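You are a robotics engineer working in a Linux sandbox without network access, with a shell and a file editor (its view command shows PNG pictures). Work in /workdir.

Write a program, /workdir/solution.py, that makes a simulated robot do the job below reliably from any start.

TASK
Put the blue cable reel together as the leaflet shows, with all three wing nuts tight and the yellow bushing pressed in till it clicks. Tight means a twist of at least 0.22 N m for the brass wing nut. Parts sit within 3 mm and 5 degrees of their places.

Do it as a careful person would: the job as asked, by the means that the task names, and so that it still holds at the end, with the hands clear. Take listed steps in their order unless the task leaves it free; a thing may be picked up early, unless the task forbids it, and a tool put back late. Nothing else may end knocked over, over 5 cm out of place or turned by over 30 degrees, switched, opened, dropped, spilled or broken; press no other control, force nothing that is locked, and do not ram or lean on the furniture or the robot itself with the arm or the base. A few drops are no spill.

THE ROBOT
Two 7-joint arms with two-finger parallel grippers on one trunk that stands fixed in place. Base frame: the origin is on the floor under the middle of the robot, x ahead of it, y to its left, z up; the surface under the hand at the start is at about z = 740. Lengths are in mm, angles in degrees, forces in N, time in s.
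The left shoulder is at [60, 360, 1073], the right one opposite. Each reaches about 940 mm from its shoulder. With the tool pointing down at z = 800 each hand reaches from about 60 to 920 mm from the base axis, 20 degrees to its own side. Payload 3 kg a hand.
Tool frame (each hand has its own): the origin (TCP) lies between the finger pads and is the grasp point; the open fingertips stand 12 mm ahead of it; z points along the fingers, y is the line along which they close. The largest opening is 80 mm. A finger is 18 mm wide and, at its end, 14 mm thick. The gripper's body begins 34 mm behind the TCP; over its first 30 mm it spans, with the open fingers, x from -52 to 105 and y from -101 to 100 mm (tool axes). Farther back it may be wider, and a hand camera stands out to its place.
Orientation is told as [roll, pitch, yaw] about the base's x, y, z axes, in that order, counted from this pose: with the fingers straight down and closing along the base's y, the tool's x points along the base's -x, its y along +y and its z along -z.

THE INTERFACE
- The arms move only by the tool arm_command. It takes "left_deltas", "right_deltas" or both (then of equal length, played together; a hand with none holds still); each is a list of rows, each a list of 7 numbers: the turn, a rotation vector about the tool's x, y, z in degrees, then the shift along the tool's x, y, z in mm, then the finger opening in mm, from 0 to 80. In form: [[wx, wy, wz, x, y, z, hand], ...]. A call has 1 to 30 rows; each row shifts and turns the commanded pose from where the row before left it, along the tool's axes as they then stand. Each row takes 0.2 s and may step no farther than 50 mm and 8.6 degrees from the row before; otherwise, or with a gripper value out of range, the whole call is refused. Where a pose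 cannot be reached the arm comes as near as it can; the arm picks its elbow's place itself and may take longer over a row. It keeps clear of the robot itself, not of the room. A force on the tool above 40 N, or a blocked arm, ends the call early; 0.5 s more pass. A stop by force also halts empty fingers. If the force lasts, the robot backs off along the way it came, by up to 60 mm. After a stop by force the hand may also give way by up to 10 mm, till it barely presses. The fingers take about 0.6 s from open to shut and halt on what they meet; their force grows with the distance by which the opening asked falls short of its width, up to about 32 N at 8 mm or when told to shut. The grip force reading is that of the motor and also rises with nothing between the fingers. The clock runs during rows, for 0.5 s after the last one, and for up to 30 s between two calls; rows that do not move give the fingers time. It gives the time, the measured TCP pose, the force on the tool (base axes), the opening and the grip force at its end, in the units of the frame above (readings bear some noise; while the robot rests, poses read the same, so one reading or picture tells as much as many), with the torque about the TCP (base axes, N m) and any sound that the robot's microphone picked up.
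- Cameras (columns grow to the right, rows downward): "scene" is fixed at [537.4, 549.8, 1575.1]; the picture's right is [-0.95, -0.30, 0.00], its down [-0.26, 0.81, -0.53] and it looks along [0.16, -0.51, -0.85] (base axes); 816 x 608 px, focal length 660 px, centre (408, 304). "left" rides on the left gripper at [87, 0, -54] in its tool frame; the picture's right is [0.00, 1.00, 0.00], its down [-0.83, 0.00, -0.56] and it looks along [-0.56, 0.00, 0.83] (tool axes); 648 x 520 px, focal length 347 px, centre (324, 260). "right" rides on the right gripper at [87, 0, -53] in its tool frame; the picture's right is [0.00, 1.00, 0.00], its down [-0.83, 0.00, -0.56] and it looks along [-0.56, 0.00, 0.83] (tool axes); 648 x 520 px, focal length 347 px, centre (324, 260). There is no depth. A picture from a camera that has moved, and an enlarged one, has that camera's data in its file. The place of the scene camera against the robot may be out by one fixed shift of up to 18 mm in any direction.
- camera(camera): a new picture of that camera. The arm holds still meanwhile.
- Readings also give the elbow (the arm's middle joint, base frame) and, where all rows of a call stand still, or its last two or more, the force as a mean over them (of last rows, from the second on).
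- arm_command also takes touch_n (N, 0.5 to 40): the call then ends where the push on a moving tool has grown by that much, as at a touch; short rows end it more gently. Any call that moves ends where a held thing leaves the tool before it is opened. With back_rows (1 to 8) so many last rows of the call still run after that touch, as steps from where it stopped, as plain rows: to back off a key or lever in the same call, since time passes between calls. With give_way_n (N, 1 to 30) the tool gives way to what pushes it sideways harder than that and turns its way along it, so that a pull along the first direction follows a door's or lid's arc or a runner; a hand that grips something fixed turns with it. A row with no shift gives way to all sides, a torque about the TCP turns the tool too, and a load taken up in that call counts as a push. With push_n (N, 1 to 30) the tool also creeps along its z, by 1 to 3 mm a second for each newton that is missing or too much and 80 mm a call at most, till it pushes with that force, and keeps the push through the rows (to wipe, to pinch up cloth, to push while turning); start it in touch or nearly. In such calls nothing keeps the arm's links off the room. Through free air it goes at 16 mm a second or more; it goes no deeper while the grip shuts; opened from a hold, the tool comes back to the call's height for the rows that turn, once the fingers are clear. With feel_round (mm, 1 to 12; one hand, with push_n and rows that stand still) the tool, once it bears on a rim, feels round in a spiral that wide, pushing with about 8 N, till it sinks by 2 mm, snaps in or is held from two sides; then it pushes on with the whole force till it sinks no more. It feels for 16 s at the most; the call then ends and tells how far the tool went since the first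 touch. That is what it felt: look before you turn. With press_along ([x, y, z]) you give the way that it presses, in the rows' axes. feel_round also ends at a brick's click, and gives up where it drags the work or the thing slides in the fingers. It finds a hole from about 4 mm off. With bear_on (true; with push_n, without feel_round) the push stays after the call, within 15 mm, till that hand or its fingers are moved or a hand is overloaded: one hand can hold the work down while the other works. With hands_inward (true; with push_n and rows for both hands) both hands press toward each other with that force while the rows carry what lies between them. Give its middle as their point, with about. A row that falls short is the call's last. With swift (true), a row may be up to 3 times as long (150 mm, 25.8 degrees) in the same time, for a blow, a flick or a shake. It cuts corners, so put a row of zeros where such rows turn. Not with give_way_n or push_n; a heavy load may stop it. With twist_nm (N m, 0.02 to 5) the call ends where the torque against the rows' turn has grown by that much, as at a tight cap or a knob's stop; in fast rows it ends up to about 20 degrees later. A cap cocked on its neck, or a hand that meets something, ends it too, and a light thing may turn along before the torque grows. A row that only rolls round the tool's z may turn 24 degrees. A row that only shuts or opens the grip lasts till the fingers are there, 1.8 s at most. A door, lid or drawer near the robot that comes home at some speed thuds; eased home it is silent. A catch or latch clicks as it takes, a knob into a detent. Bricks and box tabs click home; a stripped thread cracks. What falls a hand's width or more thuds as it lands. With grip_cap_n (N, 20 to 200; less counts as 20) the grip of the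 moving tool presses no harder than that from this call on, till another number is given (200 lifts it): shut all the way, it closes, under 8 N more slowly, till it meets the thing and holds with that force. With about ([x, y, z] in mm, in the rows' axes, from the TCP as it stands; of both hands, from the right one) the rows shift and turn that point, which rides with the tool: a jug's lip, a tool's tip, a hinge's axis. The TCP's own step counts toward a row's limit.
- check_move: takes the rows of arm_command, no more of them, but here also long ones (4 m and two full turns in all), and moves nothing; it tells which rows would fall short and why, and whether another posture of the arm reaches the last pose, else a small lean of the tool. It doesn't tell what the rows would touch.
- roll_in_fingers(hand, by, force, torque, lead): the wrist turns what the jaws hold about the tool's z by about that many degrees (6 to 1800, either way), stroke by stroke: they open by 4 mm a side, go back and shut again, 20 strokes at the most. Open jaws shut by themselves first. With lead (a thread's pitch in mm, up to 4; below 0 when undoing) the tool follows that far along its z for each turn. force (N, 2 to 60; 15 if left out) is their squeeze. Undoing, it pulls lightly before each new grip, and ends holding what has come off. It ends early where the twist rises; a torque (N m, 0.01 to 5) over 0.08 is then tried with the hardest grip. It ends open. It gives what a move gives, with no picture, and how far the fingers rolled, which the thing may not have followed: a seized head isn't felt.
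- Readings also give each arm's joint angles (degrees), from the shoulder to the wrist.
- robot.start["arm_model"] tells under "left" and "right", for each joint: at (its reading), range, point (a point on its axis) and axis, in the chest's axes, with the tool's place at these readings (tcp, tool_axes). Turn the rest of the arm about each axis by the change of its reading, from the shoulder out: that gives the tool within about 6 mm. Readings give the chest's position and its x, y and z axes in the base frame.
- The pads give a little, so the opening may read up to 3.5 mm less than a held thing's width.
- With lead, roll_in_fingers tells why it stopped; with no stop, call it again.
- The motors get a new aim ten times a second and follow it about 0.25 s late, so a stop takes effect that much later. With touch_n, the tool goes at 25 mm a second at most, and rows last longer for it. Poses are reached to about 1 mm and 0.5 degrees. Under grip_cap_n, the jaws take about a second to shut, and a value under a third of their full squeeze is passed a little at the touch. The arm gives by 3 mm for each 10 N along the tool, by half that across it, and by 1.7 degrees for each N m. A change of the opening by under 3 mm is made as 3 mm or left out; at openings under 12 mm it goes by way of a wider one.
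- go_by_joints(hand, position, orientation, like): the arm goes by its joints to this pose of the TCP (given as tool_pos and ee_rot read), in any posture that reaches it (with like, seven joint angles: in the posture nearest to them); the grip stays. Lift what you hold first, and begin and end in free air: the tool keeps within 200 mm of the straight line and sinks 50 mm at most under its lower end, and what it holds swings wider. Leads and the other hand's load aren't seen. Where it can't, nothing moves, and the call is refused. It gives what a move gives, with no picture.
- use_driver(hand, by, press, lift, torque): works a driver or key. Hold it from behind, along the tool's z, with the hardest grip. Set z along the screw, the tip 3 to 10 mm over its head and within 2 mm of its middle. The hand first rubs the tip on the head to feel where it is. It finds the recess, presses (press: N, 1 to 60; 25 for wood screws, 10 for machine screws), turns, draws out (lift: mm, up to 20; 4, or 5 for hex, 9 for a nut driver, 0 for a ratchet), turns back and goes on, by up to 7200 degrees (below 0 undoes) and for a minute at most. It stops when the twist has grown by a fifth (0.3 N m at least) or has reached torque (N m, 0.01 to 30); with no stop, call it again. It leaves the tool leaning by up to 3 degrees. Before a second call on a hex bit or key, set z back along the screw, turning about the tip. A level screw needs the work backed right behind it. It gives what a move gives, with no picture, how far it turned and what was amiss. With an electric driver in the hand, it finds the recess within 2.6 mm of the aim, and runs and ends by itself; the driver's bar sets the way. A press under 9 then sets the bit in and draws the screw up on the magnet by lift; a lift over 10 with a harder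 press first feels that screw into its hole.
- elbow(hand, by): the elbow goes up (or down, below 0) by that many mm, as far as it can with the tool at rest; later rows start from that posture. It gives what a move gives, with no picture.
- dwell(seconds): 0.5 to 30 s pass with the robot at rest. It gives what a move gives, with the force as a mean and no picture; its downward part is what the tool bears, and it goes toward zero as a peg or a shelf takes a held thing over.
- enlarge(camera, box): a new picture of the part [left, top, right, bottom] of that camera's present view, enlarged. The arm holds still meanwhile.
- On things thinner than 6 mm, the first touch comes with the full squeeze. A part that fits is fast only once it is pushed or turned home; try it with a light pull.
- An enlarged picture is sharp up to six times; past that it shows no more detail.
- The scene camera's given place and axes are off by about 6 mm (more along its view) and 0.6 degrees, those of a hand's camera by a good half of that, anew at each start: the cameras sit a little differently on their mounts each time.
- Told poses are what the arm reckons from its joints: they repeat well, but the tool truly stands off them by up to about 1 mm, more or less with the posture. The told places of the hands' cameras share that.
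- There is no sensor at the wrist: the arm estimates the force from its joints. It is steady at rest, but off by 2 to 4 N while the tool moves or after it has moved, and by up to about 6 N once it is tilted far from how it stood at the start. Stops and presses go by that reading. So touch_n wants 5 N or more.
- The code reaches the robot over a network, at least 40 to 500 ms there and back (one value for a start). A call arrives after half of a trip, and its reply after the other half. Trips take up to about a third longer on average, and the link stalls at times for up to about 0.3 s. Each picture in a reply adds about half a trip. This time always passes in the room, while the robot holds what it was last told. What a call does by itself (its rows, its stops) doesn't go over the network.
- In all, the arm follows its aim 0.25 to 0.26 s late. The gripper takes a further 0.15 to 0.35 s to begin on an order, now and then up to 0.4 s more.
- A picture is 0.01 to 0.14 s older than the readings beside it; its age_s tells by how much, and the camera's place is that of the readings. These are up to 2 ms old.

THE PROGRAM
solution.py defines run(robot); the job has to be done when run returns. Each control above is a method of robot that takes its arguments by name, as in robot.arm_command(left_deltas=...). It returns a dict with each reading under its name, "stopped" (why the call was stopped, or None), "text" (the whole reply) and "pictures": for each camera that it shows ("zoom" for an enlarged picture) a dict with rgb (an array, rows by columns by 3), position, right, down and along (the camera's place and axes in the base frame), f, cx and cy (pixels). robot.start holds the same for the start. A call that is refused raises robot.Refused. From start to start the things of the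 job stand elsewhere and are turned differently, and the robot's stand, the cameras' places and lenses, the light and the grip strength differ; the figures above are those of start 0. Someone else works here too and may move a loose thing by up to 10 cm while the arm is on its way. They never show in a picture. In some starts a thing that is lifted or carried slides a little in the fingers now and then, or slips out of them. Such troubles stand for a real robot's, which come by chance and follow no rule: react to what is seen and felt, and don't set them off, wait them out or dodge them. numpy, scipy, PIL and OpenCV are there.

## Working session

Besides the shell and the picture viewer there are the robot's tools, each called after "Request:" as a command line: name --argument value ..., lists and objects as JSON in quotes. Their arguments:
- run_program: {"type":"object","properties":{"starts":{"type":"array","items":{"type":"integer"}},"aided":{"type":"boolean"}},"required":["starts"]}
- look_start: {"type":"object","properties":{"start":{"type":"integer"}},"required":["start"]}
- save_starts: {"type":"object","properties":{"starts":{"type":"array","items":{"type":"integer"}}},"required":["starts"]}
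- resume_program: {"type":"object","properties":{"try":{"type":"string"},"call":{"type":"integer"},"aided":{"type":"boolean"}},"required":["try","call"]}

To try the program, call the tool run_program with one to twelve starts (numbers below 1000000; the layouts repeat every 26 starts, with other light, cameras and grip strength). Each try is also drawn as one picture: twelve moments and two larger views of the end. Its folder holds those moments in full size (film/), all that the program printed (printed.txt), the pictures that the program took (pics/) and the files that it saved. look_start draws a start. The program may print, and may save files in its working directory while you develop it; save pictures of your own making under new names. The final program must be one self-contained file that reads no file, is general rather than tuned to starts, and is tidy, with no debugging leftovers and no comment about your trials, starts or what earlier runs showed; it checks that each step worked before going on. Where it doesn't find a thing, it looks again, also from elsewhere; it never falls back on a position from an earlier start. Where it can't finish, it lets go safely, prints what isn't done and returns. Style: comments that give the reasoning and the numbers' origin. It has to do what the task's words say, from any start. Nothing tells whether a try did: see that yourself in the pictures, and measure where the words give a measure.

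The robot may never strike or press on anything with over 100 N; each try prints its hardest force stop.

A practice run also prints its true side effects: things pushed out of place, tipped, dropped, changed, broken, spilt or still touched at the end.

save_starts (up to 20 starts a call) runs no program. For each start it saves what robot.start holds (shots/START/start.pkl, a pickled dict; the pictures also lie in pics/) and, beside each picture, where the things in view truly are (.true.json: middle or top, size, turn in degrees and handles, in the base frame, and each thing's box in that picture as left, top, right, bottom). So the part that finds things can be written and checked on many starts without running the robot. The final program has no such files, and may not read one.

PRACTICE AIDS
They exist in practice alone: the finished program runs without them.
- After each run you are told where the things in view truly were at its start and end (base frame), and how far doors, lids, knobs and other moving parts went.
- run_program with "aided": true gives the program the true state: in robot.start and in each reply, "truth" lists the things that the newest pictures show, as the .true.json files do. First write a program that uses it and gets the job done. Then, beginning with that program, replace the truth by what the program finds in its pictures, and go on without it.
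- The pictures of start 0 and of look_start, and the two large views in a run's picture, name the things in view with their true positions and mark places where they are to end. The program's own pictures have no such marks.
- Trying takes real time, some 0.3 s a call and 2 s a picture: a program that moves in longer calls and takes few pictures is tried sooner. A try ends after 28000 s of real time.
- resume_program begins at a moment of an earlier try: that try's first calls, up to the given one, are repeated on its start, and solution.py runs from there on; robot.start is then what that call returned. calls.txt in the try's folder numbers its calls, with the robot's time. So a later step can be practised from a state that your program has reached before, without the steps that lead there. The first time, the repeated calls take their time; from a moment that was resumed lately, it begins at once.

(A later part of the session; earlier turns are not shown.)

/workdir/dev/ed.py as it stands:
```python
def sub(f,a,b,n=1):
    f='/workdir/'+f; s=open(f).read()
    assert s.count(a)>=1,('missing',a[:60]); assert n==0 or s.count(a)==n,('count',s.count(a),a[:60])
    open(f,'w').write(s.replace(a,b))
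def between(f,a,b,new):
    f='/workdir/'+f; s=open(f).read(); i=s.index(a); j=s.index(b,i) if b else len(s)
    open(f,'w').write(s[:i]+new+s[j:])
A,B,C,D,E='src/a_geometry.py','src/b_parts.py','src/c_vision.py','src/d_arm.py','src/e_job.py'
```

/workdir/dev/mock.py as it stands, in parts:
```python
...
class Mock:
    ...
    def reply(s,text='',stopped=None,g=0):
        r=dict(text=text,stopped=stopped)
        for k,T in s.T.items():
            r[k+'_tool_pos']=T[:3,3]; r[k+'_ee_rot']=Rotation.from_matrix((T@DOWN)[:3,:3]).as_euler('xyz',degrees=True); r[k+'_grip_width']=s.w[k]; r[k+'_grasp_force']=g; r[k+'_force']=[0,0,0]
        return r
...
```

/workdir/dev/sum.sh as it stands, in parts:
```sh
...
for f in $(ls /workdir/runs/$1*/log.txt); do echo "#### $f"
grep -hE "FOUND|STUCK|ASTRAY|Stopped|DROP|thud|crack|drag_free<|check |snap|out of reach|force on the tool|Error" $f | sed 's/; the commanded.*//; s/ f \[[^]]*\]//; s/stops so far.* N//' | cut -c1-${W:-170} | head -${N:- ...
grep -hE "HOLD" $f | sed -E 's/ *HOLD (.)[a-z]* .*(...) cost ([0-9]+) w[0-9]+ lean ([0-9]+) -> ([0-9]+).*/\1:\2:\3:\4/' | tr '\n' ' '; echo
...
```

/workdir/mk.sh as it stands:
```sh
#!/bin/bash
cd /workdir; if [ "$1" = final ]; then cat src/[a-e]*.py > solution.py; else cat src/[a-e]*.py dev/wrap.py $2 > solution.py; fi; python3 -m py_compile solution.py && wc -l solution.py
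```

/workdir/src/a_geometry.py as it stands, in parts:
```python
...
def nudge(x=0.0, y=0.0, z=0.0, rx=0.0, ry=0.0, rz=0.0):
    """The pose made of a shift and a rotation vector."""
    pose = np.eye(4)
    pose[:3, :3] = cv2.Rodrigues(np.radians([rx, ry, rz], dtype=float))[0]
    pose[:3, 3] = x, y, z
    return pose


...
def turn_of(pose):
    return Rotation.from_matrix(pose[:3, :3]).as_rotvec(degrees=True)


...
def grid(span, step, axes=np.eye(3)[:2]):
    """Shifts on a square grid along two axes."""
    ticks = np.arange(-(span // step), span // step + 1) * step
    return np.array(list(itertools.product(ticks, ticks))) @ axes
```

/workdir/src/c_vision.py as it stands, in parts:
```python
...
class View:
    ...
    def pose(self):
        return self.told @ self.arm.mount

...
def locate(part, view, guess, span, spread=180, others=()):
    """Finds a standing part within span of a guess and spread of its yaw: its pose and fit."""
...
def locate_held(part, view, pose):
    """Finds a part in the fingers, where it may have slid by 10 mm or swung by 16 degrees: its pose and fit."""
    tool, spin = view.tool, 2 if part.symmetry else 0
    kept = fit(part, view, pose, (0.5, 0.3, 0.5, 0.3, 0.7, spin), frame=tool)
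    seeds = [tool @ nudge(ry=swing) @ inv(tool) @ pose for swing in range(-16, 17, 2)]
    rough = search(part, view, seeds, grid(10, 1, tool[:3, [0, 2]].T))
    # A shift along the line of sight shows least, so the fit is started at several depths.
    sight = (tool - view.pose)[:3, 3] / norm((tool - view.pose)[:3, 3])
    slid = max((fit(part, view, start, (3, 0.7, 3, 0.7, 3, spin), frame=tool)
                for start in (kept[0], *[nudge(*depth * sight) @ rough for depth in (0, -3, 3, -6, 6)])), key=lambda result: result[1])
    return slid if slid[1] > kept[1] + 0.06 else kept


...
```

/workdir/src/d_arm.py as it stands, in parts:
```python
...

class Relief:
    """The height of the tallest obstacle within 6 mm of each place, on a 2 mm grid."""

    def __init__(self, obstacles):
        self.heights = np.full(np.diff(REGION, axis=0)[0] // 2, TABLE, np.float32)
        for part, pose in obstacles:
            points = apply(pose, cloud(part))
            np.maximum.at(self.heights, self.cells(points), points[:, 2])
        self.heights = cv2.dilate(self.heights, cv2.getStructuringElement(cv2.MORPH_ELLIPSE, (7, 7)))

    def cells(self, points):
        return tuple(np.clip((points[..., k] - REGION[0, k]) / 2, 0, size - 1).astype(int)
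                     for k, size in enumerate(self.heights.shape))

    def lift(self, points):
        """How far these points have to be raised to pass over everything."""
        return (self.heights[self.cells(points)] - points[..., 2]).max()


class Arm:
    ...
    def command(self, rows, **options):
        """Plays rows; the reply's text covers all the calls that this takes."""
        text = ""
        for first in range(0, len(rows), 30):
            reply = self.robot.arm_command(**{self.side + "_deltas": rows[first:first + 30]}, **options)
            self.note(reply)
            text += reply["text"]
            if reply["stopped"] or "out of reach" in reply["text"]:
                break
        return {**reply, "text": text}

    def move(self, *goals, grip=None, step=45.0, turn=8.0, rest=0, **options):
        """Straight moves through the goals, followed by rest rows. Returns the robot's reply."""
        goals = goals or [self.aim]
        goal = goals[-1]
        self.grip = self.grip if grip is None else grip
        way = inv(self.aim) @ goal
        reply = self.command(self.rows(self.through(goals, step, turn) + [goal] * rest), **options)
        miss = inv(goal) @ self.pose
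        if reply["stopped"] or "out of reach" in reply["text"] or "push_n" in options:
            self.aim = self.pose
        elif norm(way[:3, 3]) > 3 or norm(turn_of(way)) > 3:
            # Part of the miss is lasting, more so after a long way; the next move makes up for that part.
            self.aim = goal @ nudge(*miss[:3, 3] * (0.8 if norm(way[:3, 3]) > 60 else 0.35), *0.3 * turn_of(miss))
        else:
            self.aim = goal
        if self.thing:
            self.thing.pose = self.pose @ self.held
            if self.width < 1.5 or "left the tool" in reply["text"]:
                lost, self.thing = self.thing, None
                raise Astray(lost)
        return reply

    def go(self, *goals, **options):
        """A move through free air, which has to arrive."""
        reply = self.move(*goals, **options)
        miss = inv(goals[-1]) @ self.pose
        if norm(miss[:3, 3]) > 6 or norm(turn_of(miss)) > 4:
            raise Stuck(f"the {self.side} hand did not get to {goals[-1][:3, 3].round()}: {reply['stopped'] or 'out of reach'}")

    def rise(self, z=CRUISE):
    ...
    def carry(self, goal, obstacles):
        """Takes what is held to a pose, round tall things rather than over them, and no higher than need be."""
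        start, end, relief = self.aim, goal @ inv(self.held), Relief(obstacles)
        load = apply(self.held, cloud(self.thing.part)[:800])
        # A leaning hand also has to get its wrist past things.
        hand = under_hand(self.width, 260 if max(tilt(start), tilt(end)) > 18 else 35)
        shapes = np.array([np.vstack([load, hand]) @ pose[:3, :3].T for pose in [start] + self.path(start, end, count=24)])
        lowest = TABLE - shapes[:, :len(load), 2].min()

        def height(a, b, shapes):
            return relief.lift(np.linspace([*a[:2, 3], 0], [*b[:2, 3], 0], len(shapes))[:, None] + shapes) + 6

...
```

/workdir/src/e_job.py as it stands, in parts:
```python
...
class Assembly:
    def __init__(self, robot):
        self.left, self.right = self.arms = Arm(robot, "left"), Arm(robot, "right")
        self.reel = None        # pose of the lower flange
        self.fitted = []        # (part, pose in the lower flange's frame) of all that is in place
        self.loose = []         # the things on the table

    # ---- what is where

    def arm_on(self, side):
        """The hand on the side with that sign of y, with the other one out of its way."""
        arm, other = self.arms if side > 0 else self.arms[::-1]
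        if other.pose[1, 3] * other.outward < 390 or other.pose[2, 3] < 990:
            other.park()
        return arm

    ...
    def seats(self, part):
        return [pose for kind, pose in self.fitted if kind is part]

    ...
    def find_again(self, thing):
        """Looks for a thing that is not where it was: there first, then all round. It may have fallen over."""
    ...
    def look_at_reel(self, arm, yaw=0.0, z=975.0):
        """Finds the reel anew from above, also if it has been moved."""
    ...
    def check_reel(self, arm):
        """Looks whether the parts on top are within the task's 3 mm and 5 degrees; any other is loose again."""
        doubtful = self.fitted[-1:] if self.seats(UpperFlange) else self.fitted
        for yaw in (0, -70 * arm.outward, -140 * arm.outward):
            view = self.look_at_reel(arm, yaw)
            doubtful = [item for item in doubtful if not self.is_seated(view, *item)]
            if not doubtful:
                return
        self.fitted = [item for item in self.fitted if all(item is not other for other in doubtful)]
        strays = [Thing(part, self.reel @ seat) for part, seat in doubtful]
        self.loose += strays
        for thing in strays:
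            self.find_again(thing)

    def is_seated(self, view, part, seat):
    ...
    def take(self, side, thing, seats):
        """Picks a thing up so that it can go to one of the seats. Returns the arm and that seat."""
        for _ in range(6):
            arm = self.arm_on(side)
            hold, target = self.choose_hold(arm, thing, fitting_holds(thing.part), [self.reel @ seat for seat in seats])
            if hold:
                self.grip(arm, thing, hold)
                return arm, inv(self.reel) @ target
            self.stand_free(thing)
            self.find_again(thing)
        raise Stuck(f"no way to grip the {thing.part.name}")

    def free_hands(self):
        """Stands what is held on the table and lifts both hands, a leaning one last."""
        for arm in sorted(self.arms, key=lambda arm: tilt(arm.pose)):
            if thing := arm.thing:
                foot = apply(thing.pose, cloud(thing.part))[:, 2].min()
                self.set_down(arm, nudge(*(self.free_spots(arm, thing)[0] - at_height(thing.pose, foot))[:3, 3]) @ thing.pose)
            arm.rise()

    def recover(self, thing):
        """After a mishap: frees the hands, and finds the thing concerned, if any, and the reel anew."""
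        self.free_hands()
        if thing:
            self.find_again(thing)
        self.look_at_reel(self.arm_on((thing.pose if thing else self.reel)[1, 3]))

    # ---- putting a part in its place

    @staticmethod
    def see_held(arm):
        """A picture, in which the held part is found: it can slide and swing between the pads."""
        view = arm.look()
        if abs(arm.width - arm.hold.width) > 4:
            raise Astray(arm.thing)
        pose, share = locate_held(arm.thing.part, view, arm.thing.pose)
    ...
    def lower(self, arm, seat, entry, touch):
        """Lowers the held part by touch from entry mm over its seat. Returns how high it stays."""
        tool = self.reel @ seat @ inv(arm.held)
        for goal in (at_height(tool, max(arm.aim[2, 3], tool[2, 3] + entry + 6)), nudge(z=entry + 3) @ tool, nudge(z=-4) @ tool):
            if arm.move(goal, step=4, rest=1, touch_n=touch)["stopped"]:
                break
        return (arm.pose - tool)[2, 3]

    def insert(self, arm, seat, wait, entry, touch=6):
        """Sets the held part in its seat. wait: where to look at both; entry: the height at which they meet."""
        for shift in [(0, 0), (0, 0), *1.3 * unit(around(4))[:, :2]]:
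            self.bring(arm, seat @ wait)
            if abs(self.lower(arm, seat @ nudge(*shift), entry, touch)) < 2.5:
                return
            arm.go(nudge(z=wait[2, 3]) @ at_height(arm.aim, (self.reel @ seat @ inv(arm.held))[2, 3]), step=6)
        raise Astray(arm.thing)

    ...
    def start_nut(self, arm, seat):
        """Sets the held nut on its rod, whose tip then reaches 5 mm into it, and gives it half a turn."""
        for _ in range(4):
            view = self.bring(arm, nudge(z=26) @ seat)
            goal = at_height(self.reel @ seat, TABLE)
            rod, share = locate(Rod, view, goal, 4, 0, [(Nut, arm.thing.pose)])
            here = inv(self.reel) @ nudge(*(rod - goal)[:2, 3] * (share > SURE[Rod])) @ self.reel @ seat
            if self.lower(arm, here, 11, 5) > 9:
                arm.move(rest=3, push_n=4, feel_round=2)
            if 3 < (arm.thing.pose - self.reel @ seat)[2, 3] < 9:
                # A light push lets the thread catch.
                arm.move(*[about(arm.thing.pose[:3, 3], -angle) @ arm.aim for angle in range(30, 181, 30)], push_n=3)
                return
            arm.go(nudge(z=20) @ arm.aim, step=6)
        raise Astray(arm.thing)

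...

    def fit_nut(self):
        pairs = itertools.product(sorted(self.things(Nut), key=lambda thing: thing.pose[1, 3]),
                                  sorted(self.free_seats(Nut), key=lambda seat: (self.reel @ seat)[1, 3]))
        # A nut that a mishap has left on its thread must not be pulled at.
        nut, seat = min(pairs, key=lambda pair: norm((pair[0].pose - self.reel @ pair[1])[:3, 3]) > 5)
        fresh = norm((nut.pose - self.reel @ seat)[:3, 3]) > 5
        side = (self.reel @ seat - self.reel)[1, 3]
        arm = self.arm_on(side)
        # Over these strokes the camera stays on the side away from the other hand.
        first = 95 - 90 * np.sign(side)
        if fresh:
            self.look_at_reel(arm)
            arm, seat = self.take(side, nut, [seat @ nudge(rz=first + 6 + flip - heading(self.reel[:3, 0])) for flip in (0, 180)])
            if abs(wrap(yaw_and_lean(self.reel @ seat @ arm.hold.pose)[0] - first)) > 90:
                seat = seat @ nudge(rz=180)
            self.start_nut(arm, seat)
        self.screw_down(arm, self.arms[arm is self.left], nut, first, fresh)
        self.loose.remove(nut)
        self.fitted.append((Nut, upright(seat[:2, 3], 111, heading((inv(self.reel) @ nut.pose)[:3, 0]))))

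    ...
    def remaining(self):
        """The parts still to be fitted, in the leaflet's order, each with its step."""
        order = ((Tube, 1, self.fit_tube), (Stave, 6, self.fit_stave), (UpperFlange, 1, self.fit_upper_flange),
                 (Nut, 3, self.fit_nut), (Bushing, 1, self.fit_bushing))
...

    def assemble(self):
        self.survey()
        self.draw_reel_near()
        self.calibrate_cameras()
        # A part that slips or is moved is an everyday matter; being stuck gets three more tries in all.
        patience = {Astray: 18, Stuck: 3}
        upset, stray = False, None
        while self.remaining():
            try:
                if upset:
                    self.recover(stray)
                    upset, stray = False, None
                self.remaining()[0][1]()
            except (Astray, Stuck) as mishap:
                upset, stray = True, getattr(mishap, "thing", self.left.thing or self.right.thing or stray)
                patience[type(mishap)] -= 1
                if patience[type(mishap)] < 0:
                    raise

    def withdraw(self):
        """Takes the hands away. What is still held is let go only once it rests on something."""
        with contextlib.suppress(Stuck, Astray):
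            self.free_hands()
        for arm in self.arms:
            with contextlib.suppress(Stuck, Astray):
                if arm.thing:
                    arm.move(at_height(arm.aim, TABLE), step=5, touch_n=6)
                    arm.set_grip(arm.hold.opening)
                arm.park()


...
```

```bash
cd /workdir && python3 - <<'E'
exec(open('dev/ed.py').read())
sub(D,'''        miss = inv(goals[-1]) @ self.pose
        if norm(miss[:3, 3]) > 6 or norm(turn_of(miss)) > 4:
''','''        miss = inv(goals[-1]) @ self.pose
        # After a push of 10 N the robot's own aim lies 7 mm from ours, which one move does not make up.
        if norm(miss[:3, 3]) > (6 if fell_short(reply) else 14) or norm(turn_of(miss)) > 4:
''')
sub(D,'''            if reply["stopped"] or "out of reach" in reply["text"]:
                break
''','''            if fell_short(reply):
                break
''')
sub(D,'''        if reply["stopped"] or "out of reach" in reply["text"] or "push_n" in options:''','''        if fell_short(reply) or "push_n" in options:''')
sub(D,'''class Relief:
    """The height of the tallest obstacle within 6 mm of each place, on a 2 mm grid."""

    def __init__(self, obstacles):
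''','''def fell_short(reply):
    return reply["stopped"] or "out of reach" in reply["text"]


class Relief:
    """The height of the tallest obstacle within a margin of each place, on a 2 mm grid."""

    def __init__(self, obstacles, margin=6):
''')
sub(D,'''cv2.MORPH_ELLIPSE, (7, 7)))''','''cv2.MORPH_ELLIPSE, (margin + 1, margin + 1)))''')
sub(D,'''        start, end, relief = self.aim, goal @ inv(self.held), Relief(obstacles)
''','''        # The upper flange sags and sways on its collar, so it is given a wider berth.
        aside, above = (24, 20) if self.thing.part is UpperFlange else (6, 9)
        start, end, relief = self.aim, goal @ inv(self.held), Relief(obstacles, aside)
''')
sub(D,'''len(shapes))[:, None] + shapes) + 6''','''len(shapes))[:, None] + shapes) + above''')
sub(C,'''    return slid if slid[1] > kept[1] + 0.06 else kept
''','''    # Of a nut so little shows that only a much better fit counts as a slide.
    return slid if slid[1] > kept[1] + (0.25 if part is Nut else 0.06) else kept
''')
sub(E,'''nudge(z=entry + 3) @ tool, nudge(z=-4) @ tool):''','''nudge(z=entry + 3) @ tool, nudge(z=-8) @ tool):''')
sub(E,'''            if abs(self.lower(arm, seat @ nudge(*shift), entry, touch)) < 2.5:''','''            if -5 < self.lower(arm, seat @ nudge(*shift), entry, touch) < 2.5:''')
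sub(E,'''locate(Rod, view, goal, 4, 0,''','''locate(Rod, view, goal, 7, 0,''')
between(E,'''        # A nut that a mishap has left on its thread''','''        side = (self.reel @ seat - self.reel)[1, 3]''','''        # A nut that a mishap has left on its rod must not be pulled at.
        nut, seat = min(pairs, key=lambda pair: not self.is_on_rod(*pair))
        self.busy, fresh = nut, not self.is_on_rod(nut, seat)
''')
sub(E,'''    def fit_nut(self):
''','''    def is_on_rod(self, nut, seat):
        x, y, z = (inv(self.reel @ seat) @ nut.pose)[:3, 3]
        return np.hypot(x, y) < 6 and -4 < z < 10 and nut.pose[2, 2] > 0.95

    def fit_nut(self):
''')
sub(E,'''        """Picks a thing up so that it can go to one of the seats. Returns the arm and that seat."""
''','''        """Picks a thing up so that it can go to one of the seats. Returns the arm and that seat."""
        self.busy = thing
''')
sub(E,'''        self.loose = []         # the things on the table
''','''        self.loose = []         # the things on the table
        self.busy = None        # the thing that was worked on last
''')
between(E,'''    def recover(self, thing):''','''    # ---- putting a part in its place''','''    def recover(self):
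        """After a mishap: frees the hands, and finds the thing concerned and the reel anew."""
        self.free_hands()
        if self.busy in self.loose:
            self.find_again(self.busy)
        self.look_at_reel(self.arm_on(self.left.pose[1, 3] + self.right.pose[1, 3] < 0 or -1))

''')
between(E,'''        upset, stray = False, None
        while self.remaining():''','''    def withdraw(self):''','''        upset = False
        while self.remaining():
            try:
                if upset:
                    self.recover()
                upset = False
                self.remaining()[0][1]()
            except (Astray, Stuck) as mishap:
                upset, self.busy = True, getattr(mishap, "thing", self.busy)
                patience[type(mishap)] -= 1
                if patience[type(mishap)] < 0:
                    raise

''')
sub(E,'''        self.look_at_reel(self.arm_on(self.left.pose[1, 3] + self.right.pose[1, 3] < 0 or -1))
''','''        # The hand that is nearer to the middle has the shorter way.
        self.look_at_reel(self.arm_on(-self.left.pose[1, 3] - self.right.pose[1, 3]))
''')
sub(E,'''        for thing in strays:
            self.find_again(thing)
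''','''        for self.busy in strays:
            self.find_again(self.busy)
''')
E
./mk.sh; cat dev/x3.py; cat dev/state.py dev/res.sh
```

```text
1917 solution.py
def _drop(job,thing,z,to,turn=0,lean=0,speed=20):
    arm=job.arm_on(thing.pose[1,3])
    hold,_=job.choose_hold(arm,thing,fitting_holds(thing.part),[thing.pose])
    job.grip(arm,thing,hold)
    to=np.array(to,float); way=to-thing.pose[:2,3]; way/=norm(way)
    start=nudge(*(to-1.5*speed*way),TABLE+z,rx=lean)@nudge(rz=turn if turn else heading(thing.pose[:3,0]))
    arm.carry(start,job.obstacles(thing)); arm.go(start@inv(arm.held))
    rows=arm.rows(arm.path(arm.aim,nudge(*4*speed*way)@arm.aim,speed,8))
    for r in rows: r[6]=min(arm.width+24,80)
    arm.grip=rows[0][6]; arm.thing=None; arm.command(rows); arm.aim=arm.pose
    thing.pose=upright(to,740); job.find_again(thing)
def _stand(job,t):
    for k in range(4):
        if t.pose[2,2]>.999: break
        try: job.stand_free(t); job.find_again(t)
        except Astray as e: _log('ASTRAY'); job.recover(t)
        except Stuck as e: _log('STUCK',e); break
    _save(job,'stood')
import pickle,sys,glob,numpy as np
S=pickle.load(open(glob.glob('/workdir/runs/%s*/log.pkl'%sys.argv[1])[0],'rb'))['states']
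def L(o):
    if isinstance(o,np.ndarray): return np.round(o,6).tolist()
    if isinstance(o,dict): return {k:L(v) for k,v in o.items()}
    if isinstance(o,(list,tuple)): return [L(v) for v in o]
    return o
print('STATE=',repr(L(S[int(sys.argv[2])])))
#!/bin/bash
# res.sh RUN CALL [extra python]: builds a solution that goes on from a saved state
cd /workdir; (python3 dev/state.py $1 $2; echo "$3"; cat <<'E2'
def experiment(robot):
    job=_resume(robot,STATE)
    if STATE['name'].startswith('astray'): job.recover(job.loose[int(STATE['name'].split()[1])])
    globals()['Assembly']=lambda r: job
    _run(robot)
E2
) > /tmp/x.py; ./mk.sh dev /tmp/x.py
```

```bash
cd /workdir && sed -i "s/job.recover(job.loose\[int(STATE\['name'\].split()\[1\])\])/job.busy=job.loose[int(STATE['name'].split()[1])]; job.recover()/" dev/res.sh && sed -i "s/job.recover(t)/job.busy=t; job.recover()/" dev/x3.py && python3 - <<'E'
exec(open('dev/ed.py').read())
sub(E,'''        for self.busy in strays:
            self.find_again(self.busy)
''','''        for thing in strays:
            self.busy = thing
            self.find_again(thing)
''')
E
./mk.sh
```

```text
1918 solution.py
```

Request:
run_program --starts '[0,3]' --aided true

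```text
start 0: the program ran to its end; ended at 903 s after 458 calls; force stops 0; side effects: none; picture: runs/041_start0/film.png
truly, at the start (base frame, mm): lower reel flange middle [765.0, 8.0, 801.0], turned -101.0 degrees; barrel stave middle [698.0, 344.0, 795.0], turned -73.0 degrees; barrel stave middle [759.0, 362.0, 795.0], turned -73.0 degrees; barrel stave middle [819.0, 381.0, 795.0], turned -73.0 degrees; barrel stave middle [729.0, 244.0, 795.0], turned -73.0 degrees; barrel stave middle [789.0, 263.0, 795.0], turned -73.0 degrees; barrel stave middle [849.0, 281.0, 795.0], turned -73.0 degrees; axle tube middle [620.0, 215.0, 785.0], turned -95.0 degrees; upper reel flange middle [829.0, -282.0, 755.0], turned -84.0 degrees; axle bushing middle [652.0, -250.0, 751.0], turned -75.0 degrees; brass wing nut middle [578.0, 243.0, 749.0], turned -91.0 degrees; brass wing nut middle [566.0, 371.0, 749.0], turned -105.0 degrees; brass wing nut middle [648.0, -346.0, 749.0], turned -108.0 degrees; stave comb middle [775.0, 313.0, 752.0], turned -73.0 degrees
truly, at the end (base frame, mm): lower reel flange middle [711.0, -1.0, 801.0], turned 150.0 degrees; barrel stave middle [676.0, 57.0, 795.0], turned 31.0 degrees; barrel stave middle [744.0, 58.0, 795.0], turned -28.0 degrees; barrel stave middle [746.0, -58.0, 795.0], turned -149.0 degrees; barrel stave middle [678.0, -60.0, 795.0], turned 151.0 degrees; upper reel flange middle [711.0, -1.0, 851.0], turned -90.0 degrees; axle bushing middle [711.0, -1.0, 866.0], turned -75.0 degrees; brass wing nut middle [664.0, 26.0, 860.0], turned -172.0 degrees; brass wing nut middle [757.0, 27.0, 860.0], turned -103.0 degrees; brass wing nut middle [711.0, -55.0, 860.0], turned -87.0 degrees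; stave comb middle [775.0, 313.0, 752.0], turned -73.0 degrees
stuck 191 fit_stave the left hand did not get to [781.   0. 930.]: out of reach
The reel is together.

start 3: the program ran to its end; ended at 886 s after 482 calls; force stops 0; side effects: none; picture: runs/041_start3/film.png
truly, at the start (base frame, mm): lower reel flange middle [710.0, 10.0, 801.0], turned -108.0 degrees; barrel stave middle [732.0, 370.0, 795.0], turned -107.0 degrees; barrel stave middle [793.0, 352.0, 795.0], turned -107.0 degrees; barrel stave middle [853.0, 334.0, 795.0], turned -107.0 degrees; barrel stave middle [702.0, 271.0, 795.0], turned -107.0 degrees; barrel stave middle [762.0, 253.0, 795.0], turned -107.0 degrees; barrel stave middle [823.0, 234.0, 795.0], turned -107.0 degrees; axle tube middle [601.0, 231.0, 785.0], turned -94.0 degrees; upper reel flange middle [812.0, -316.0, 755.0], turned -83.0 degrees; axle bushing middle [576.0, -189.0, 751.0], turned -75.0 degrees; brass wing nut middle [567.0, 290.0, 749.0], turned -72.0 degrees; brass wing nut middle [593.0, 365.0, 749.0], turned -80.0 degrees; brass wing nut middle [610.0, -319.0, 749.0], turned -129.0 degrees
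truly, at the end (base frame, mm): lower reel flange middle [710.0, 4.0, 801.0], turned 153.0 degrees; barrel stave middle [674.0, 60.0, 795.0], turned 34.0 degrees; barrel stave middle [643.0, 0.0, 795.0], turned 93.0 degrees; barrel stave middle [747.0, -53.0, 795.0], turned -146.0 degrees; barrel stave middle [680.0, -56.0, 795.0], turned 153.0 degrees; upper reel flange middle [711.0, 4.0, 851.0], turned -87.0 degrees; axle bushing middle [711.0, 4.0, 866.0], turned -73.0 degrees; brass wing nut middle [662.0, 29.0, 860.0], turned -115.0 degrees; brass wing nut middle [756.0, 33.0, 860.0], turned -169.0 degrees; brass wing nut middle [713.0, -50.0, 860.0], turned -117.0 degrees; stave comb middle [779.0, 302.0, 752.0], turned -107.0 degrees
The reel is together.
```

```bash
cd /workdir && dev/sum.sh 041
```

```text
#### /workdir/runs/041_start0/log.txt
191 l look_at_reel<check_reel [780.8   0.7 882.9] y-89.5 l0.8 m-0.03 w 19.6 g 0.1 q7 -62 t351 r330 left hand out of reach, approached as far as the arm can: row 1 (row 1:
!! STUCK fit_stave the left hand did not get to [781.   0. 930.]: out of reach line ['fit_stave', 'check_reel', 'look_at_reel', 'travel', 'rise', 'go']
455 r press<fit_bushing [711.1  -0.9 890.6] y59.7 l0.1 m0.23 w 22.4 g 0.7 q7 -25 t897 r1454 heard: snap
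l:ube:0:0 l:ave:0:0 l:ave:0:0 l:ave:30:0 l:ave:0:0 l:ave:0:0 l:ave:0:0 r:nge:0:0 r:nut:0:0 l:nut:0:0 l:nut:0:0 r:ing:0:0 
41:calibrate_cameras 61:tube 83:stave 105:stave 127:stave 149:stave 171:stave 191:stuck 194:recover 217:upper_flange 285:nut 360:nut 429:nut 456:bushing 
twists 275:0.17/w2.8 346:0.11/w2.4 351:0.24/w2.8 355:0.56/w3.5 419:0.13/w2.4 424:0.66/w5.9
min shares {'is_seated<check_reel stave': 0.72, 'see_reel<bring lower flange': 0.72, 'see_reel<bring upper flange': 0.51} lowers 12
#### /workdir/runs/041_start3/log.txt
479 r press<fit_bushing [712.4   2.6 889.3] y63.0 l0.2 m-0.05 w 22.2 g 0.6 q7 -28 t880 r1484 heard: snap
l:ube:0:0 l:ave:0:0 l:ave:0:0 l:ave:0:0 l:ave:0:0 l:ave:30:0 l:ave:0:0 r:nge:0:0 r:nut:0:0 l:nut:0:0 l:nut:0:0 r:ing:0:0 
30:calibrate_cameras 50:tube 84:stave 106:stave 128:stave 150:stave 172:stave 194:stave 217:upper_flange 285:nut 354:nut 427:nut 480:bushing 
twists 275:0.05/w2.4 280:0.53/w2.7 344:0.13/w2.4 349:0.45/w2.7 413:0.15/w2.4 418:0.38/w4.5
min shares {'is_seated<check_reel stave': 0.84, 'see_reel<bring lower flange': 0.82, 'see_reel<bring upper flange': 0.6} lowers 18
```

```bash
cd /workdir; F='s/; the commanded.*//; s/ f \[[^]]*\]//; s/ q7.* r[0-9]*//; s/screw_down<fit_nut/sd/; s/(.lange., \[[^]]*\], [-0-9.]*, [0-9]*),//; s/.g nut., //g'; sed -n '/^266 /,/^285 /p;/^338 /,/^358 /p' runs/041_start0/log.txt | grep -v hold_reel | sed "$F" | cut -c1-200;  sed -n '/^187 /,/^192 /p' runs/041_start0/log.txt | cut -c1-420
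```

```text
338 l sd [662.1  24.8 874.8] y-166.7 l0.1 m-0.13 w 24.1 g 0.1 
344 l sd [661.7  24.7 874.9] y-166.9 l0.1 m-0.22 w 2.4 g 32.1 
345 l sd [661.7  24.9 875. ] y155.2 l0.2 m0.12 w 2.4 g 32.0 
346 l sd [662.   25.  874.4] y155.1 l0.2 m0.01 w 23.4 g 0.0 
   TRUE [ ([663.0, 25.0, 860.0], -24.0, 0), ([566.0, 371.0, 749.0], -105.0, 0), ([711.0, -55.0, 860.0], -87.0, 0)]
348 l wind_back<screw_down [661.9  24.4 874.6] y-25.1 l0.1 m-0.03 w 23.4 g 0.0 
349 l sd [661.8  24.7 874.6] y-25.0 l0.1 m0.06 w 2.4 g 32.3 
350 l sd [662.5  25.3 874.7] y-116.5 l0.2 m0.26 w 2.8 g 32.0 
351 l sd [661.9  24.7 874.4] y-117.0 l0.2 m0.02 w 23.8 g 0.1 
   TRUE [ ([663.0, 25.0, 860.0], -115.0, 0), ([566.0, 371.0, 749.0], -105.0, 0), ([712.0, -55.0, 860.0], -87.0, 0)]
353 l sd [661.9  24.5 874.6] y-116.6 l0.2 m0.21 w 2.4 g 32.1 
354 l sd [662.7  25.8 874.6] y-176.3 l0.1 m0.45 w 3.5 g 32.1 
355 l sd [662.5  25.9 874.8] y-176.3 l0.2 m-0.11 w 24.1 g 0.1 
   TRUE [ ([664.0, 26.0, 860.0], -172.0, 0), ([566.0, 371.0, 749.0], -105.0, 0), ([712.0, -54.0, 860.0], -87.0, 0)]
357 l sd [662.5  25.9 874.8] y-176.3 l0.2 m-0.12 w 24.1 g 0.0 
   TRUE [ ([664.0, 26.0, 860.0], -172.0, 0), ([566.0, 371.0, 749.0], -105.0, 0), ([712.0, -54.0, 860.0], -87.0, 0)]
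359 l sd [662.3  25.3 929.8] y-177.2 l0.2 m-0.12 w 24.1 g 0.1 
360 r sd [ 761.9 -147.7  970.4] y109.9 l38.0 m-0.06 w 0.0 g 24.8 
== STATE 360 fit_nut
361 r park<arm_on [ 479.7 -399.5  999.7] y-0.2 l0.2 m0.17 w 0.0 g 25.0 
362 l look_at_reel<fit_nut [668.6  -1.4 975.6] y-0.1 l0.2 m-0.10 w 24.1 g 0.1 
    fit locate<see_reel upper flange [363] 0.65 [710.9  -1.4 835.7] y31.8 t0.0 ERR [-0.1 -0.4  0.2] y1.8 truetilt 0 
    HOLD left wing nut cost 0 w14 lean 0 -> 0 [756.8  27.1 851. ] y-169.0 t0.0
366 l grip<take [571.3 368.7 930.5] y-108.0 l0.2 m-0.12 w 30.4 g 0.0 
367 l grip<take [569.2 368.3 788.6] y-107.8 l0.2 m-0.02 w 30.4 g 0.0 
    fit locate<grip wing nut [368] 0.13 [569.2 368.9 740. ] y75.0 t0.0 ERR [ 3.2 -2.1  0.5] y-0.0 truetilt 0 
    fit locate<grip wing nut [368] 0.69 [565.3 369.9 740. ] y73.6 t0.0 ERR [-0.7 -1.1  0.5] y-1.4 truetilt 0 
369 l grip<take [565.7 370.8 775.1] y-106.8 l0.2 m0.09 w 30.4 g 0.1 
370 l grip<take [565.4 369.8 755.7] y-106.3 l0.2 m0.04 w 30.4 g 0.1 
371 l grip<take [565.5 369.7 755.8] y-106.3 l0.2 m0.03 w 13.6 g 31.6 
372 l grip<take [565.9 369.9 761.9] y-106.3 l0.2 m-0.13 w 13.6 g 31.6 
374 l carry<bring [756.2  27.  892.2] y10.8 l0.4 m0.03 w 13.6 g 31.8 
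375 l bring<start_nut [756.1  26.9 892.7] y10.8 l0.3 m0.01 w 13.6 g 31.9 
    fit locate_held<see_held wing nut [376] 0.55 [755.9  27.  876.9] y-168.6 t0.4 ERR [ 0.9  1.  -0.6] y-0.6 truetilt 0 inhand [ 0.1  0.1 15.8] [-0.1  0.1 -0.6]
    fit locate_held<see_held wing nut [376] 0.57 [756.4  27.2 876.4] y-168.4 t0.8 ERR [ 1.6  1.2 -1.1] y-0.4 truetilt 0 inhand [-0.5  0.2 16.3] [-0.3  0.4 -0.2]
    fit locate_held<see_held wing nut [376] 0.52 [754.8  26.8 876.6] y-167.7 t11.8 ERR [ 1.7  1.1 -1.1] y0.3 truetilt 0 inhand [ 1.2  0.1 16.1] [-0.1 -0.5 -1.4]
    fit locate_held<see_held wing nut [376] 0.50 [752.4  26.1 878.8] y-167.8 t11.6 ERR [-0.7  0.5  1.1] y0.2 truetilt 0 inhand [ 3.7 -0.1 13.9] [-0.  -0.7 -1.3]
    fit locate_held<see_held wing nut [376] 0.52 [756.8  27.3 874.7] y-167.6 t12.1 ERR [ 3.8  1.6 -3. ] y0.4 truetilt 0 inhand [-0.9  0.2 18. ] [-0.1 -0.1 -1.5]
    fit locate_held<see_held wing nut [376] 0.52 [750.   25.5 881.1] y-167.8 t11.2 ERR [-3.2 -0.1  3.4] y0.2 truetilt 0 inhand [ 6.2 -0.3 11.6] [-0.1 -1.1 -1.3]
    fit locate_held<see_held wing nut [376] 0.53 [758.4  27.6 873.3] y-167.5 t12.1 ERR [ 5.4  2.  -4.4] y0.5 truetilt 0 inhand [-2.5  0.2 19.3] [-0.2 -0.2 -1.6]
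    fit see_reel<bring upper flange [376] 0.51 [710.8  -0.8 836. ] y31.8 t0.0 ERR [-0.2  0.2  0.5] y1.8 truetilt 0 
    fit locate<start_nut tie rod [376] 1.00 [757.1  27.8 740. ] y-169.0 t0.0  
377 l lower<start_nut [757.   27.1 893.7] y10.3 l0.4 m-0.12 w 13.6 g 31.9 
378 l lower<start_nut [756.6  27.1 881.1] y10.3 l0.3 m0.06 w 13.6 g 31.4 
379 l lower<start_nut [757.6  27.5 872.1] y10.3 l0.3 m-0.10 w 13.6 g 31.8ow 5 (left hand): touch
380 l start_nut<fit_nut [756.5  27.1 871.8] y-169.9 l0.5 m0.07 w 13.6 g 32.1 
381 l sd [756.5  27.1 870.6] y-169.6 l0.5 m0.07 w 21.7 g 0.0 
382 l sd [757.3  27.  871.9] y-174.5 l0.2 m0.07 w 17.8 g 0.1 
383 l wind_back<screw_down [757.   27.2 872.8] y5.1 l0.4 m-0.06 w 17.8 g 0.2 
384 l sd [756.8  26.9 872.8] y154.8 l0.3 m0.00 w 17.8 g 0.1 
385 l wind_back<screw_down [756.8  27.4 872.5] y5.4 l0.2 m-0.07 w 17.8 g 0.1 
386 l sd [756.8  27.  872.4] y154.7 l0.2 m-0.08 w 18.2 g 0.4 
387 l wind_back<screw_down [756.3  27.3 872.2] y5.1 l0.2 m-0.05 w 17.8 g 0.0 
388 l sd [756.5  27.4 872.6] y154.9 l0.2 m0.01 w 18.2 g 1.2 
389 l wind_back<screw_down [756.   27.4 871.8] y5.2 l0.2 m0.09 w 17.8 g 0.1 
390 l sd [756.3  27.  872.1] y154.8 l0.1 m-0.05 w 18.2 g 1.1 
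391 l wind_back<screw_down [756.1  27.  871.4] y5.2 l0.1 m0.04 w 17.8 g 0.0 
392 l sd [756.3  26.7 871.5] y154.6 l0.4 m-0.01 w 18.2 g 1.2 
393 l wind_back<screw_down [756.5  26.6 871.4] y5.2 l0.2 m-0.04 w 17.8 g 0.1 
394 l sd [756.1  26.8 871. ] y154.8 l0.2 m-0.05 w 18.2 g 1.1 
395 l wind_back<screw_down [756.8  26.8 870.7] y5.0 l0.2 m0.03 w 17.8 g 0.1 
396 l sd [756.8  27.  870.5] y154.8 l0.2 m-0.02 w 18.2 g 0.6 
397 l wind_back<screw_down [756.4  26.7 869.6] y5.2 l0.1 m0.10 w 17.8 g 0.2 
398 l sd [756.5  27.  870.3] y154.8 l0.1 m-0.06 w 18.2 g 1.0 
399 l wind_back<screw_down [756.5  27.2 869.9] y5.0 l0.3 m-0.06 w 17.8 g 0.1 
400 l sd [756.8  26.8 869.5] y154.9 l0.2 m0.02 w 17.8 g 0.4 
401 l wind_back<screw_down [756.5  27.1 870.3] y5.0 l0.1 m0.11 w 17.8 g 0.0 
402 l sd [756.3  26.7 869.6] y-65.1 l0.2 m-0.03 w 17.8 g 0.7 
403 l sd [756.7  26.6 869.6] y-135.2 l0.2 m-0.03 w 18.2 g 1.2 
404 l sd [756.7  26.4 869.7] y155.0 l0.2 m-0.09 w 18.2 g 1.3 
405 l wind_back<screw_down [757.2  26.9 870.5] y5.2 l0.1 m0.07 w 17.8 g 0.1 
406 l sd [756.3  27.3 869.9] y-65.1 l0.1 m0.15 w 18.2 g 1.1 
407 l sd [756.4  27.2 869.9] y-135.3 l0.2 m0.02 w 18.2 g 0.5 
408 l sd [756.5  27.  870.1] y154.9 l0.2 m-0.02 w 17.8 g 0.5 
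409 l sd [756.1  27.5 869.8] y155.2 l0.2 m-0.05 w 23.8 g 0.1 
   TRUE [ ([664.0, 26.0, 860.0], -172.0, 0), ([757.0, 27.0, 860.0], 13.0, 0), ([711.0, -55.0, 860.0], -88.0, 0)]
411 l sd [756.2  26.8 875.4] y-166.7 l0.2 m-0.14 w 23.8 g 0.0 
417 l sd [755.9  26.7 874.7] y-166.7 l0.2 m-0.12 w 2.4 g 32.0 
418 l sd [756.   27.1 874.7] y155.1 l0.2 m0.11 w 2.4 g 31.6 
419 l sd [755.8  27.1 873.9] y155.2 l0.2 m-0.02 w 24.5 g 0.1 
   TRUE [ ([663.0, 26.0, 860.0], -172.0, 0), ([757.0, 27.0, 860.0], -25.0, 0), ([711.0, -55.0, 860.0], -88.0, 0)]
421 l wind_back<screw_down [756.4  26.9 873.8] y-24.8 l0.1 m-0.09 w 24.5 g 0.1 
422 l sd [756.3  27.1 874.1] y-24.8 l0.1 m-0.15 w 2.4 g 32.2 
423 l sd [757.   27.4 874.2] y-115.6 l0.2 m0.57 w 5.9 g 31.8 
424 l sd [756.8  27.4 874.5] y-115.9 l0.3 m-0.09 w 23.4 g 0.1 
   TRUE [ ([664.0, 26.0, 860.0], -172.0, 0), ([758.0, 27.0, 860.0], -104.0, 0), ([711.0, -55.0, 860.0], -87.0, 0)]
426 l sd [756.8  27.4 874.4] y-115.8 l0.3 m-0.08 w 23.4 g 0.1 
   TRUE [ ([664.0, 26.0, 860.0], -172.0, 0), ([758.0, 27.0, 860.0], -103.0, 0), ([711.0, -55.0, 860.0], -87.0, 0)]
428 l sd [756.   27.5 929.5] y-116.8 l0.3 m-0.03 w 23.4 g 0.1 
429 r sd [ 683.2 -154.6  970. ] y80.0 l37.9 m0.00 w 0.0 g 24.8 
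== STATE 429 fit_nut
430 l park<arm_on [ 480.6  400.5 1000.1] y-0.4 l0.1 m-0.10 w 23.4 g 0.1 
431 r look_at_reel<fit_bushing [671.8  -1.1 974.7] y-0.3 l0.2 m0.19 w 0.0 g 24.8 
    fit locate<see_reel upper flange [432] 0.70 [711.3  -0.4 835.4] y29.7 t0.0 ERR [ 0.3  0.6 -0.1] y-0.3 truetilt 0 
    HOLD right bushing cost 0 w39 lean 0 -> 0 [711.3  -0.4 855. ] y-0.1 t0.0
435 r grip<take [ 651.8 -250.5  930.5] y59.5 l0.2 m0.07 w 64.0 g 0.1 
436 r grip<take [ 652.3 -251.   792. ] y60.1 l0.0 m0.18 w 64.0 g 0.0 
    fit locate<grip bushing [437] 0.78 [ 652.1 -249.5  739.9] y-0.0 t0.0 ERR [ 0.1  0.5 -0.1] y0.0 truetilt 0 
438 r grip<take [ 652.4 -249.5  782.1] y60.0 l0.1 m0.11 w 64.0 g 0.0 
439 r grip<take [ 652.2 -250.   766.2] y60.1 l0.1 m0.26 w 64.0 g 0.1 
440 r grip<take [ 652.2 -250.1  766.2] y60.1 l0.0 m0.26 w 40.9 g 31.8 
441 r grip<take [ 651.9 -249.9  771.7] y60.1 l0.0 m0.16 w 40.9 g 32.1 
442 r carry<bring [712.2  -1.2 904.2] y60.0 l0.1 m0.13 w 40.9 g 32.0 
443 r bring<insert [710.6  -0.2 904. ] y60.1 l0.0 m0.14 w 40.9 g 31.9 
    fit locate_held<see_held bushing [444] 0.85 [710.7  -0.  878. ] y0.1 t0.3 ERR [-0.2  0.   1. ] y0.0 truetilt 0 inhand [-0.2 -0.  26. ] [0.  0.3 0. ]
    fit locate_held<see_held bushing [444] 0.79 [710.7  -0.4 878.4] y0.1 t0.1 ERR [-0.4 -0.4  1.4] y0.0 truetilt 0 inhand [ 0.1 -0.1 25.6] [ 0.1 -0.1 -0. ]
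    fit locate_held<see_held bushing [444] 0.92 [711.9   2.1 876.9] y0.1 t1.3 ERR [ 0.8  1.9 -0.1] y0.0 truetilt 0 inhand [-2.7  0.  27.1] [ 0.  -1.3 -0. ]
    fit see_reel<bring upper flange [444] 0.73 [711.5  -0.4 835.7] y29.9 t0.0 ERR [0.5 0.6 0.2] y-0.1 truetilt 0 
445 r lower<insert [710.4  -1.7 904.3] y59.7 l1.5 m0.17 w 40.9 g 31.9 
446 r lower<insert [710.6  -2.3 897.5] y59.7 l1.5 m0.19 w 40.9 g 31.9 
447 r lower<insert [711.1  -0.9 882.8] y59.7 l1.2 m0.20 w 40.9 g 31.6ow 6 (right hand): touch
448 r fit_bushing<g [709.9  -1.6 882.8] y59.7 l1.2 m0.19 w 53.2 g 0.2 
449 r fit_bushing<g [710.7  -1.6 899.4] y59.6 l0.3 m0.13 w 53.2 g 0.0 
450 r fit_bushing<g [710.7  -1.6 899.4] y59.6 l0.3 m0.14 w 22.0 g 0.1 
451 r fit_bushing<g [711.   -0.9 891.7] y59.6 l0.3 m0.18 w 22.0 g 0.0ow 6 (right hand): touch
452 r press<fit_bushing [711.2  -0.8 891.7] y59.6 l0.2 m0.19 w 22.0 g 0.0 
453 r press<fit_bushing [711.4  -0.7 891.5] y59.6 l0.2 m0.18 w 22.0 g 0.0 
454 r press<fit_bushing [711.5  -0.7 891.5] y59.6 l0.2 m0.20 w 22.0 g 0.1 
455 r press<fit_bushing [711.1  -0.9 890.6] y59.7 l0.1 m0.23 w 22.4 g 0.7 heard: snap
456 r fit_bushing<g [711.   -1.  929.7] y59.7 l0.1 m0.11 w 22.0 g 0.0 
== STATE 456 fit_bushing
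The reel is together.
457 l park<withdraw [ 481.   400.4 1000. ] y-0.4 l0.1 m-0.06 w 23.4 g 0.1 
458 r park<withdraw [ 480.8 -401.   999.3] y0.1 l0.3 m0.20 w 22.0 g 0.1 
```

```bash
cd /workdir && cat > dev/seg.sh <<'E'
#!/bin/bash
# seg.sh RUN FROM TO [grep -v pattern]: calls FROM..TO of a log, shortened
awk -v a=$2 -v b=$3 '/^[0-9]+ /{n=$1} n>=a&&n<=b' /workdir/runs/$1*/log.txt | grep -vE "${4:-hold_reel}" | sed 's/stopped in row [0-9]* ([a-z ]*)://; s/; the commanded.*//; s/ q7.* r[0-9]\+//; s/screw_down<fit_nut/sd/; s/(.lange., \[[^]]*\], [-0-9.]*, [0-9]*),//; s/.g nut., //g; s/  */ /g' | if [ -n "$FORCE" ]; then cat; else sed 's/ f \[[^]]*\]//'; fi | cut -c1-${W:-170}
E
chmod +x dev/seg.sh; dev/seg.sh 041_start0 262 285; W=420 dev/seg.sh 041_start0 188 191 fit\ ; grep "^191" runs/041_start0/log.txt | cut -c100-500
```

```text
262 r sd [713.7 -56. 870.2] y114.7 l0.1 m0.02 w 18.2 g 0.8 
263 r sd [713.5 -55.7 870.3] y45.0 l0.1 m0.10 w 18.2 g 1.0 
264 r sd [713. -56.6 869.8] y-24.7 l0.1 m0.12 w 15.4 g 2.5 
265 r sd [713.4 -56.2 870. ] y-24.6 l0.1 m0.04 w 23.4 g 0.1 
 TRUE [ ([578.0, 243.0, 749.0], -91.0, 0), ([566.0, 371.0, 749.0], -105.0, 0), ([713.0, -57.0, 860.0], 8.0, 0)]
267 r sd [713.1 -55.6 874.6] y13.3 l0.2 m-0.02 w 23.4 g 0.1 
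273 r sd [713. -56.1 875.2] y13.1 l0.2 m0.21 w 3.1 g 31.6 
274 r sd [712.9 -56. 875.3] y-24.7 l0.1 m0.25 w 2.8 g 31.4 
275 r sd [713.3 -55.9 874.7] y-25.2 l0.2 m0.08 w 23.8 g 0.0 
 TRUE [ ([578.0, 243.0, 749.0], -91.0, 0), ([566.0, 371.0, 749.0], -105.0, 0), ([713.0, -56.0, 860.0], -24.0, 0)]
277 r wind_back<screw_down [713. -55.4 874. ] y154.9 l0.1 m0.20 w 23.8 g 0.0 
278 r sd [713.9 -56. 875.1] y154.8 l0.1 m0.05 w 3.1 g 31.7 
279 r sd [712.1 -56.7 874.9] y64.7 l0.5 m1.00 w 11.9 g 31.2 
280 r sd [712.4 -56.6 875. ] y64.7 l0.6 m-0.03 w 23.4 g 0.0 
 TRUE [ ([578.0, 243.0, 749.0], -91.0, 0), ([566.0, 371.0, 749.0], -105.0, 0), ([711.0, -55.0, 860.0], -87.0, 0)]
282 r sd [712.4 -56.6 875. ] y64.7 l0.6 m-0.04 w 23.4 g 0.1 
 TRUE [ ([578.0, 243.0, 749.0], -91.0, 0), ([566.0, 371.0, 749.0], -105.0, 0), ([711.0, -55.0, 860.0], -87.0, 0)]
284 r sd [712.7 -55.7 930.3] y63.1 l0.1 m0.01 w 23.4 g 0.1 
285 l sd [709.2 153.1 969.5] y-90.1 l37.7 m-0.01 w 0.0 g 25.1 
== STATE 285 fit_nut
188 l fit_stave<g [780.9 0.8 840.5] y-89.5 l0.8 m0.05 w 7.3 g 32.1 
189 l let_go<fit_stave [781. 0.8 839.4] y-89.5 l0.8 m-0.08 w 19.6 g 0.1 
190 l let_go<fit_stave [781. 0. 861.2] y-89.5 l0.8 m-0.11 w 19.6 g 0.0 
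191 l look_at_reel<check_reel [780.8 0.7 882.9] y-89.5 l0.8 m-0.03 w 19.6 g 0.1 left hand out of reach, approached as far as the arm can: row 1 (row 1: the arm is stretched; short by 12.0 mm and 0.0 degrees)
!! STUCK fit_stave the left hand did not get to [781. 0. 930.]: out of reach line ['fit_stave', 'check_reel', 'look_at_reel', 'travel', 'rise', 'go']
== STATE 191 stuck
1 q7 -62 t351 r330 left hand out of reach, approached as far as the arm can: row 1 (row 1: the arm is stretched; short by 12.0 mm and 0.0 degrees)
```

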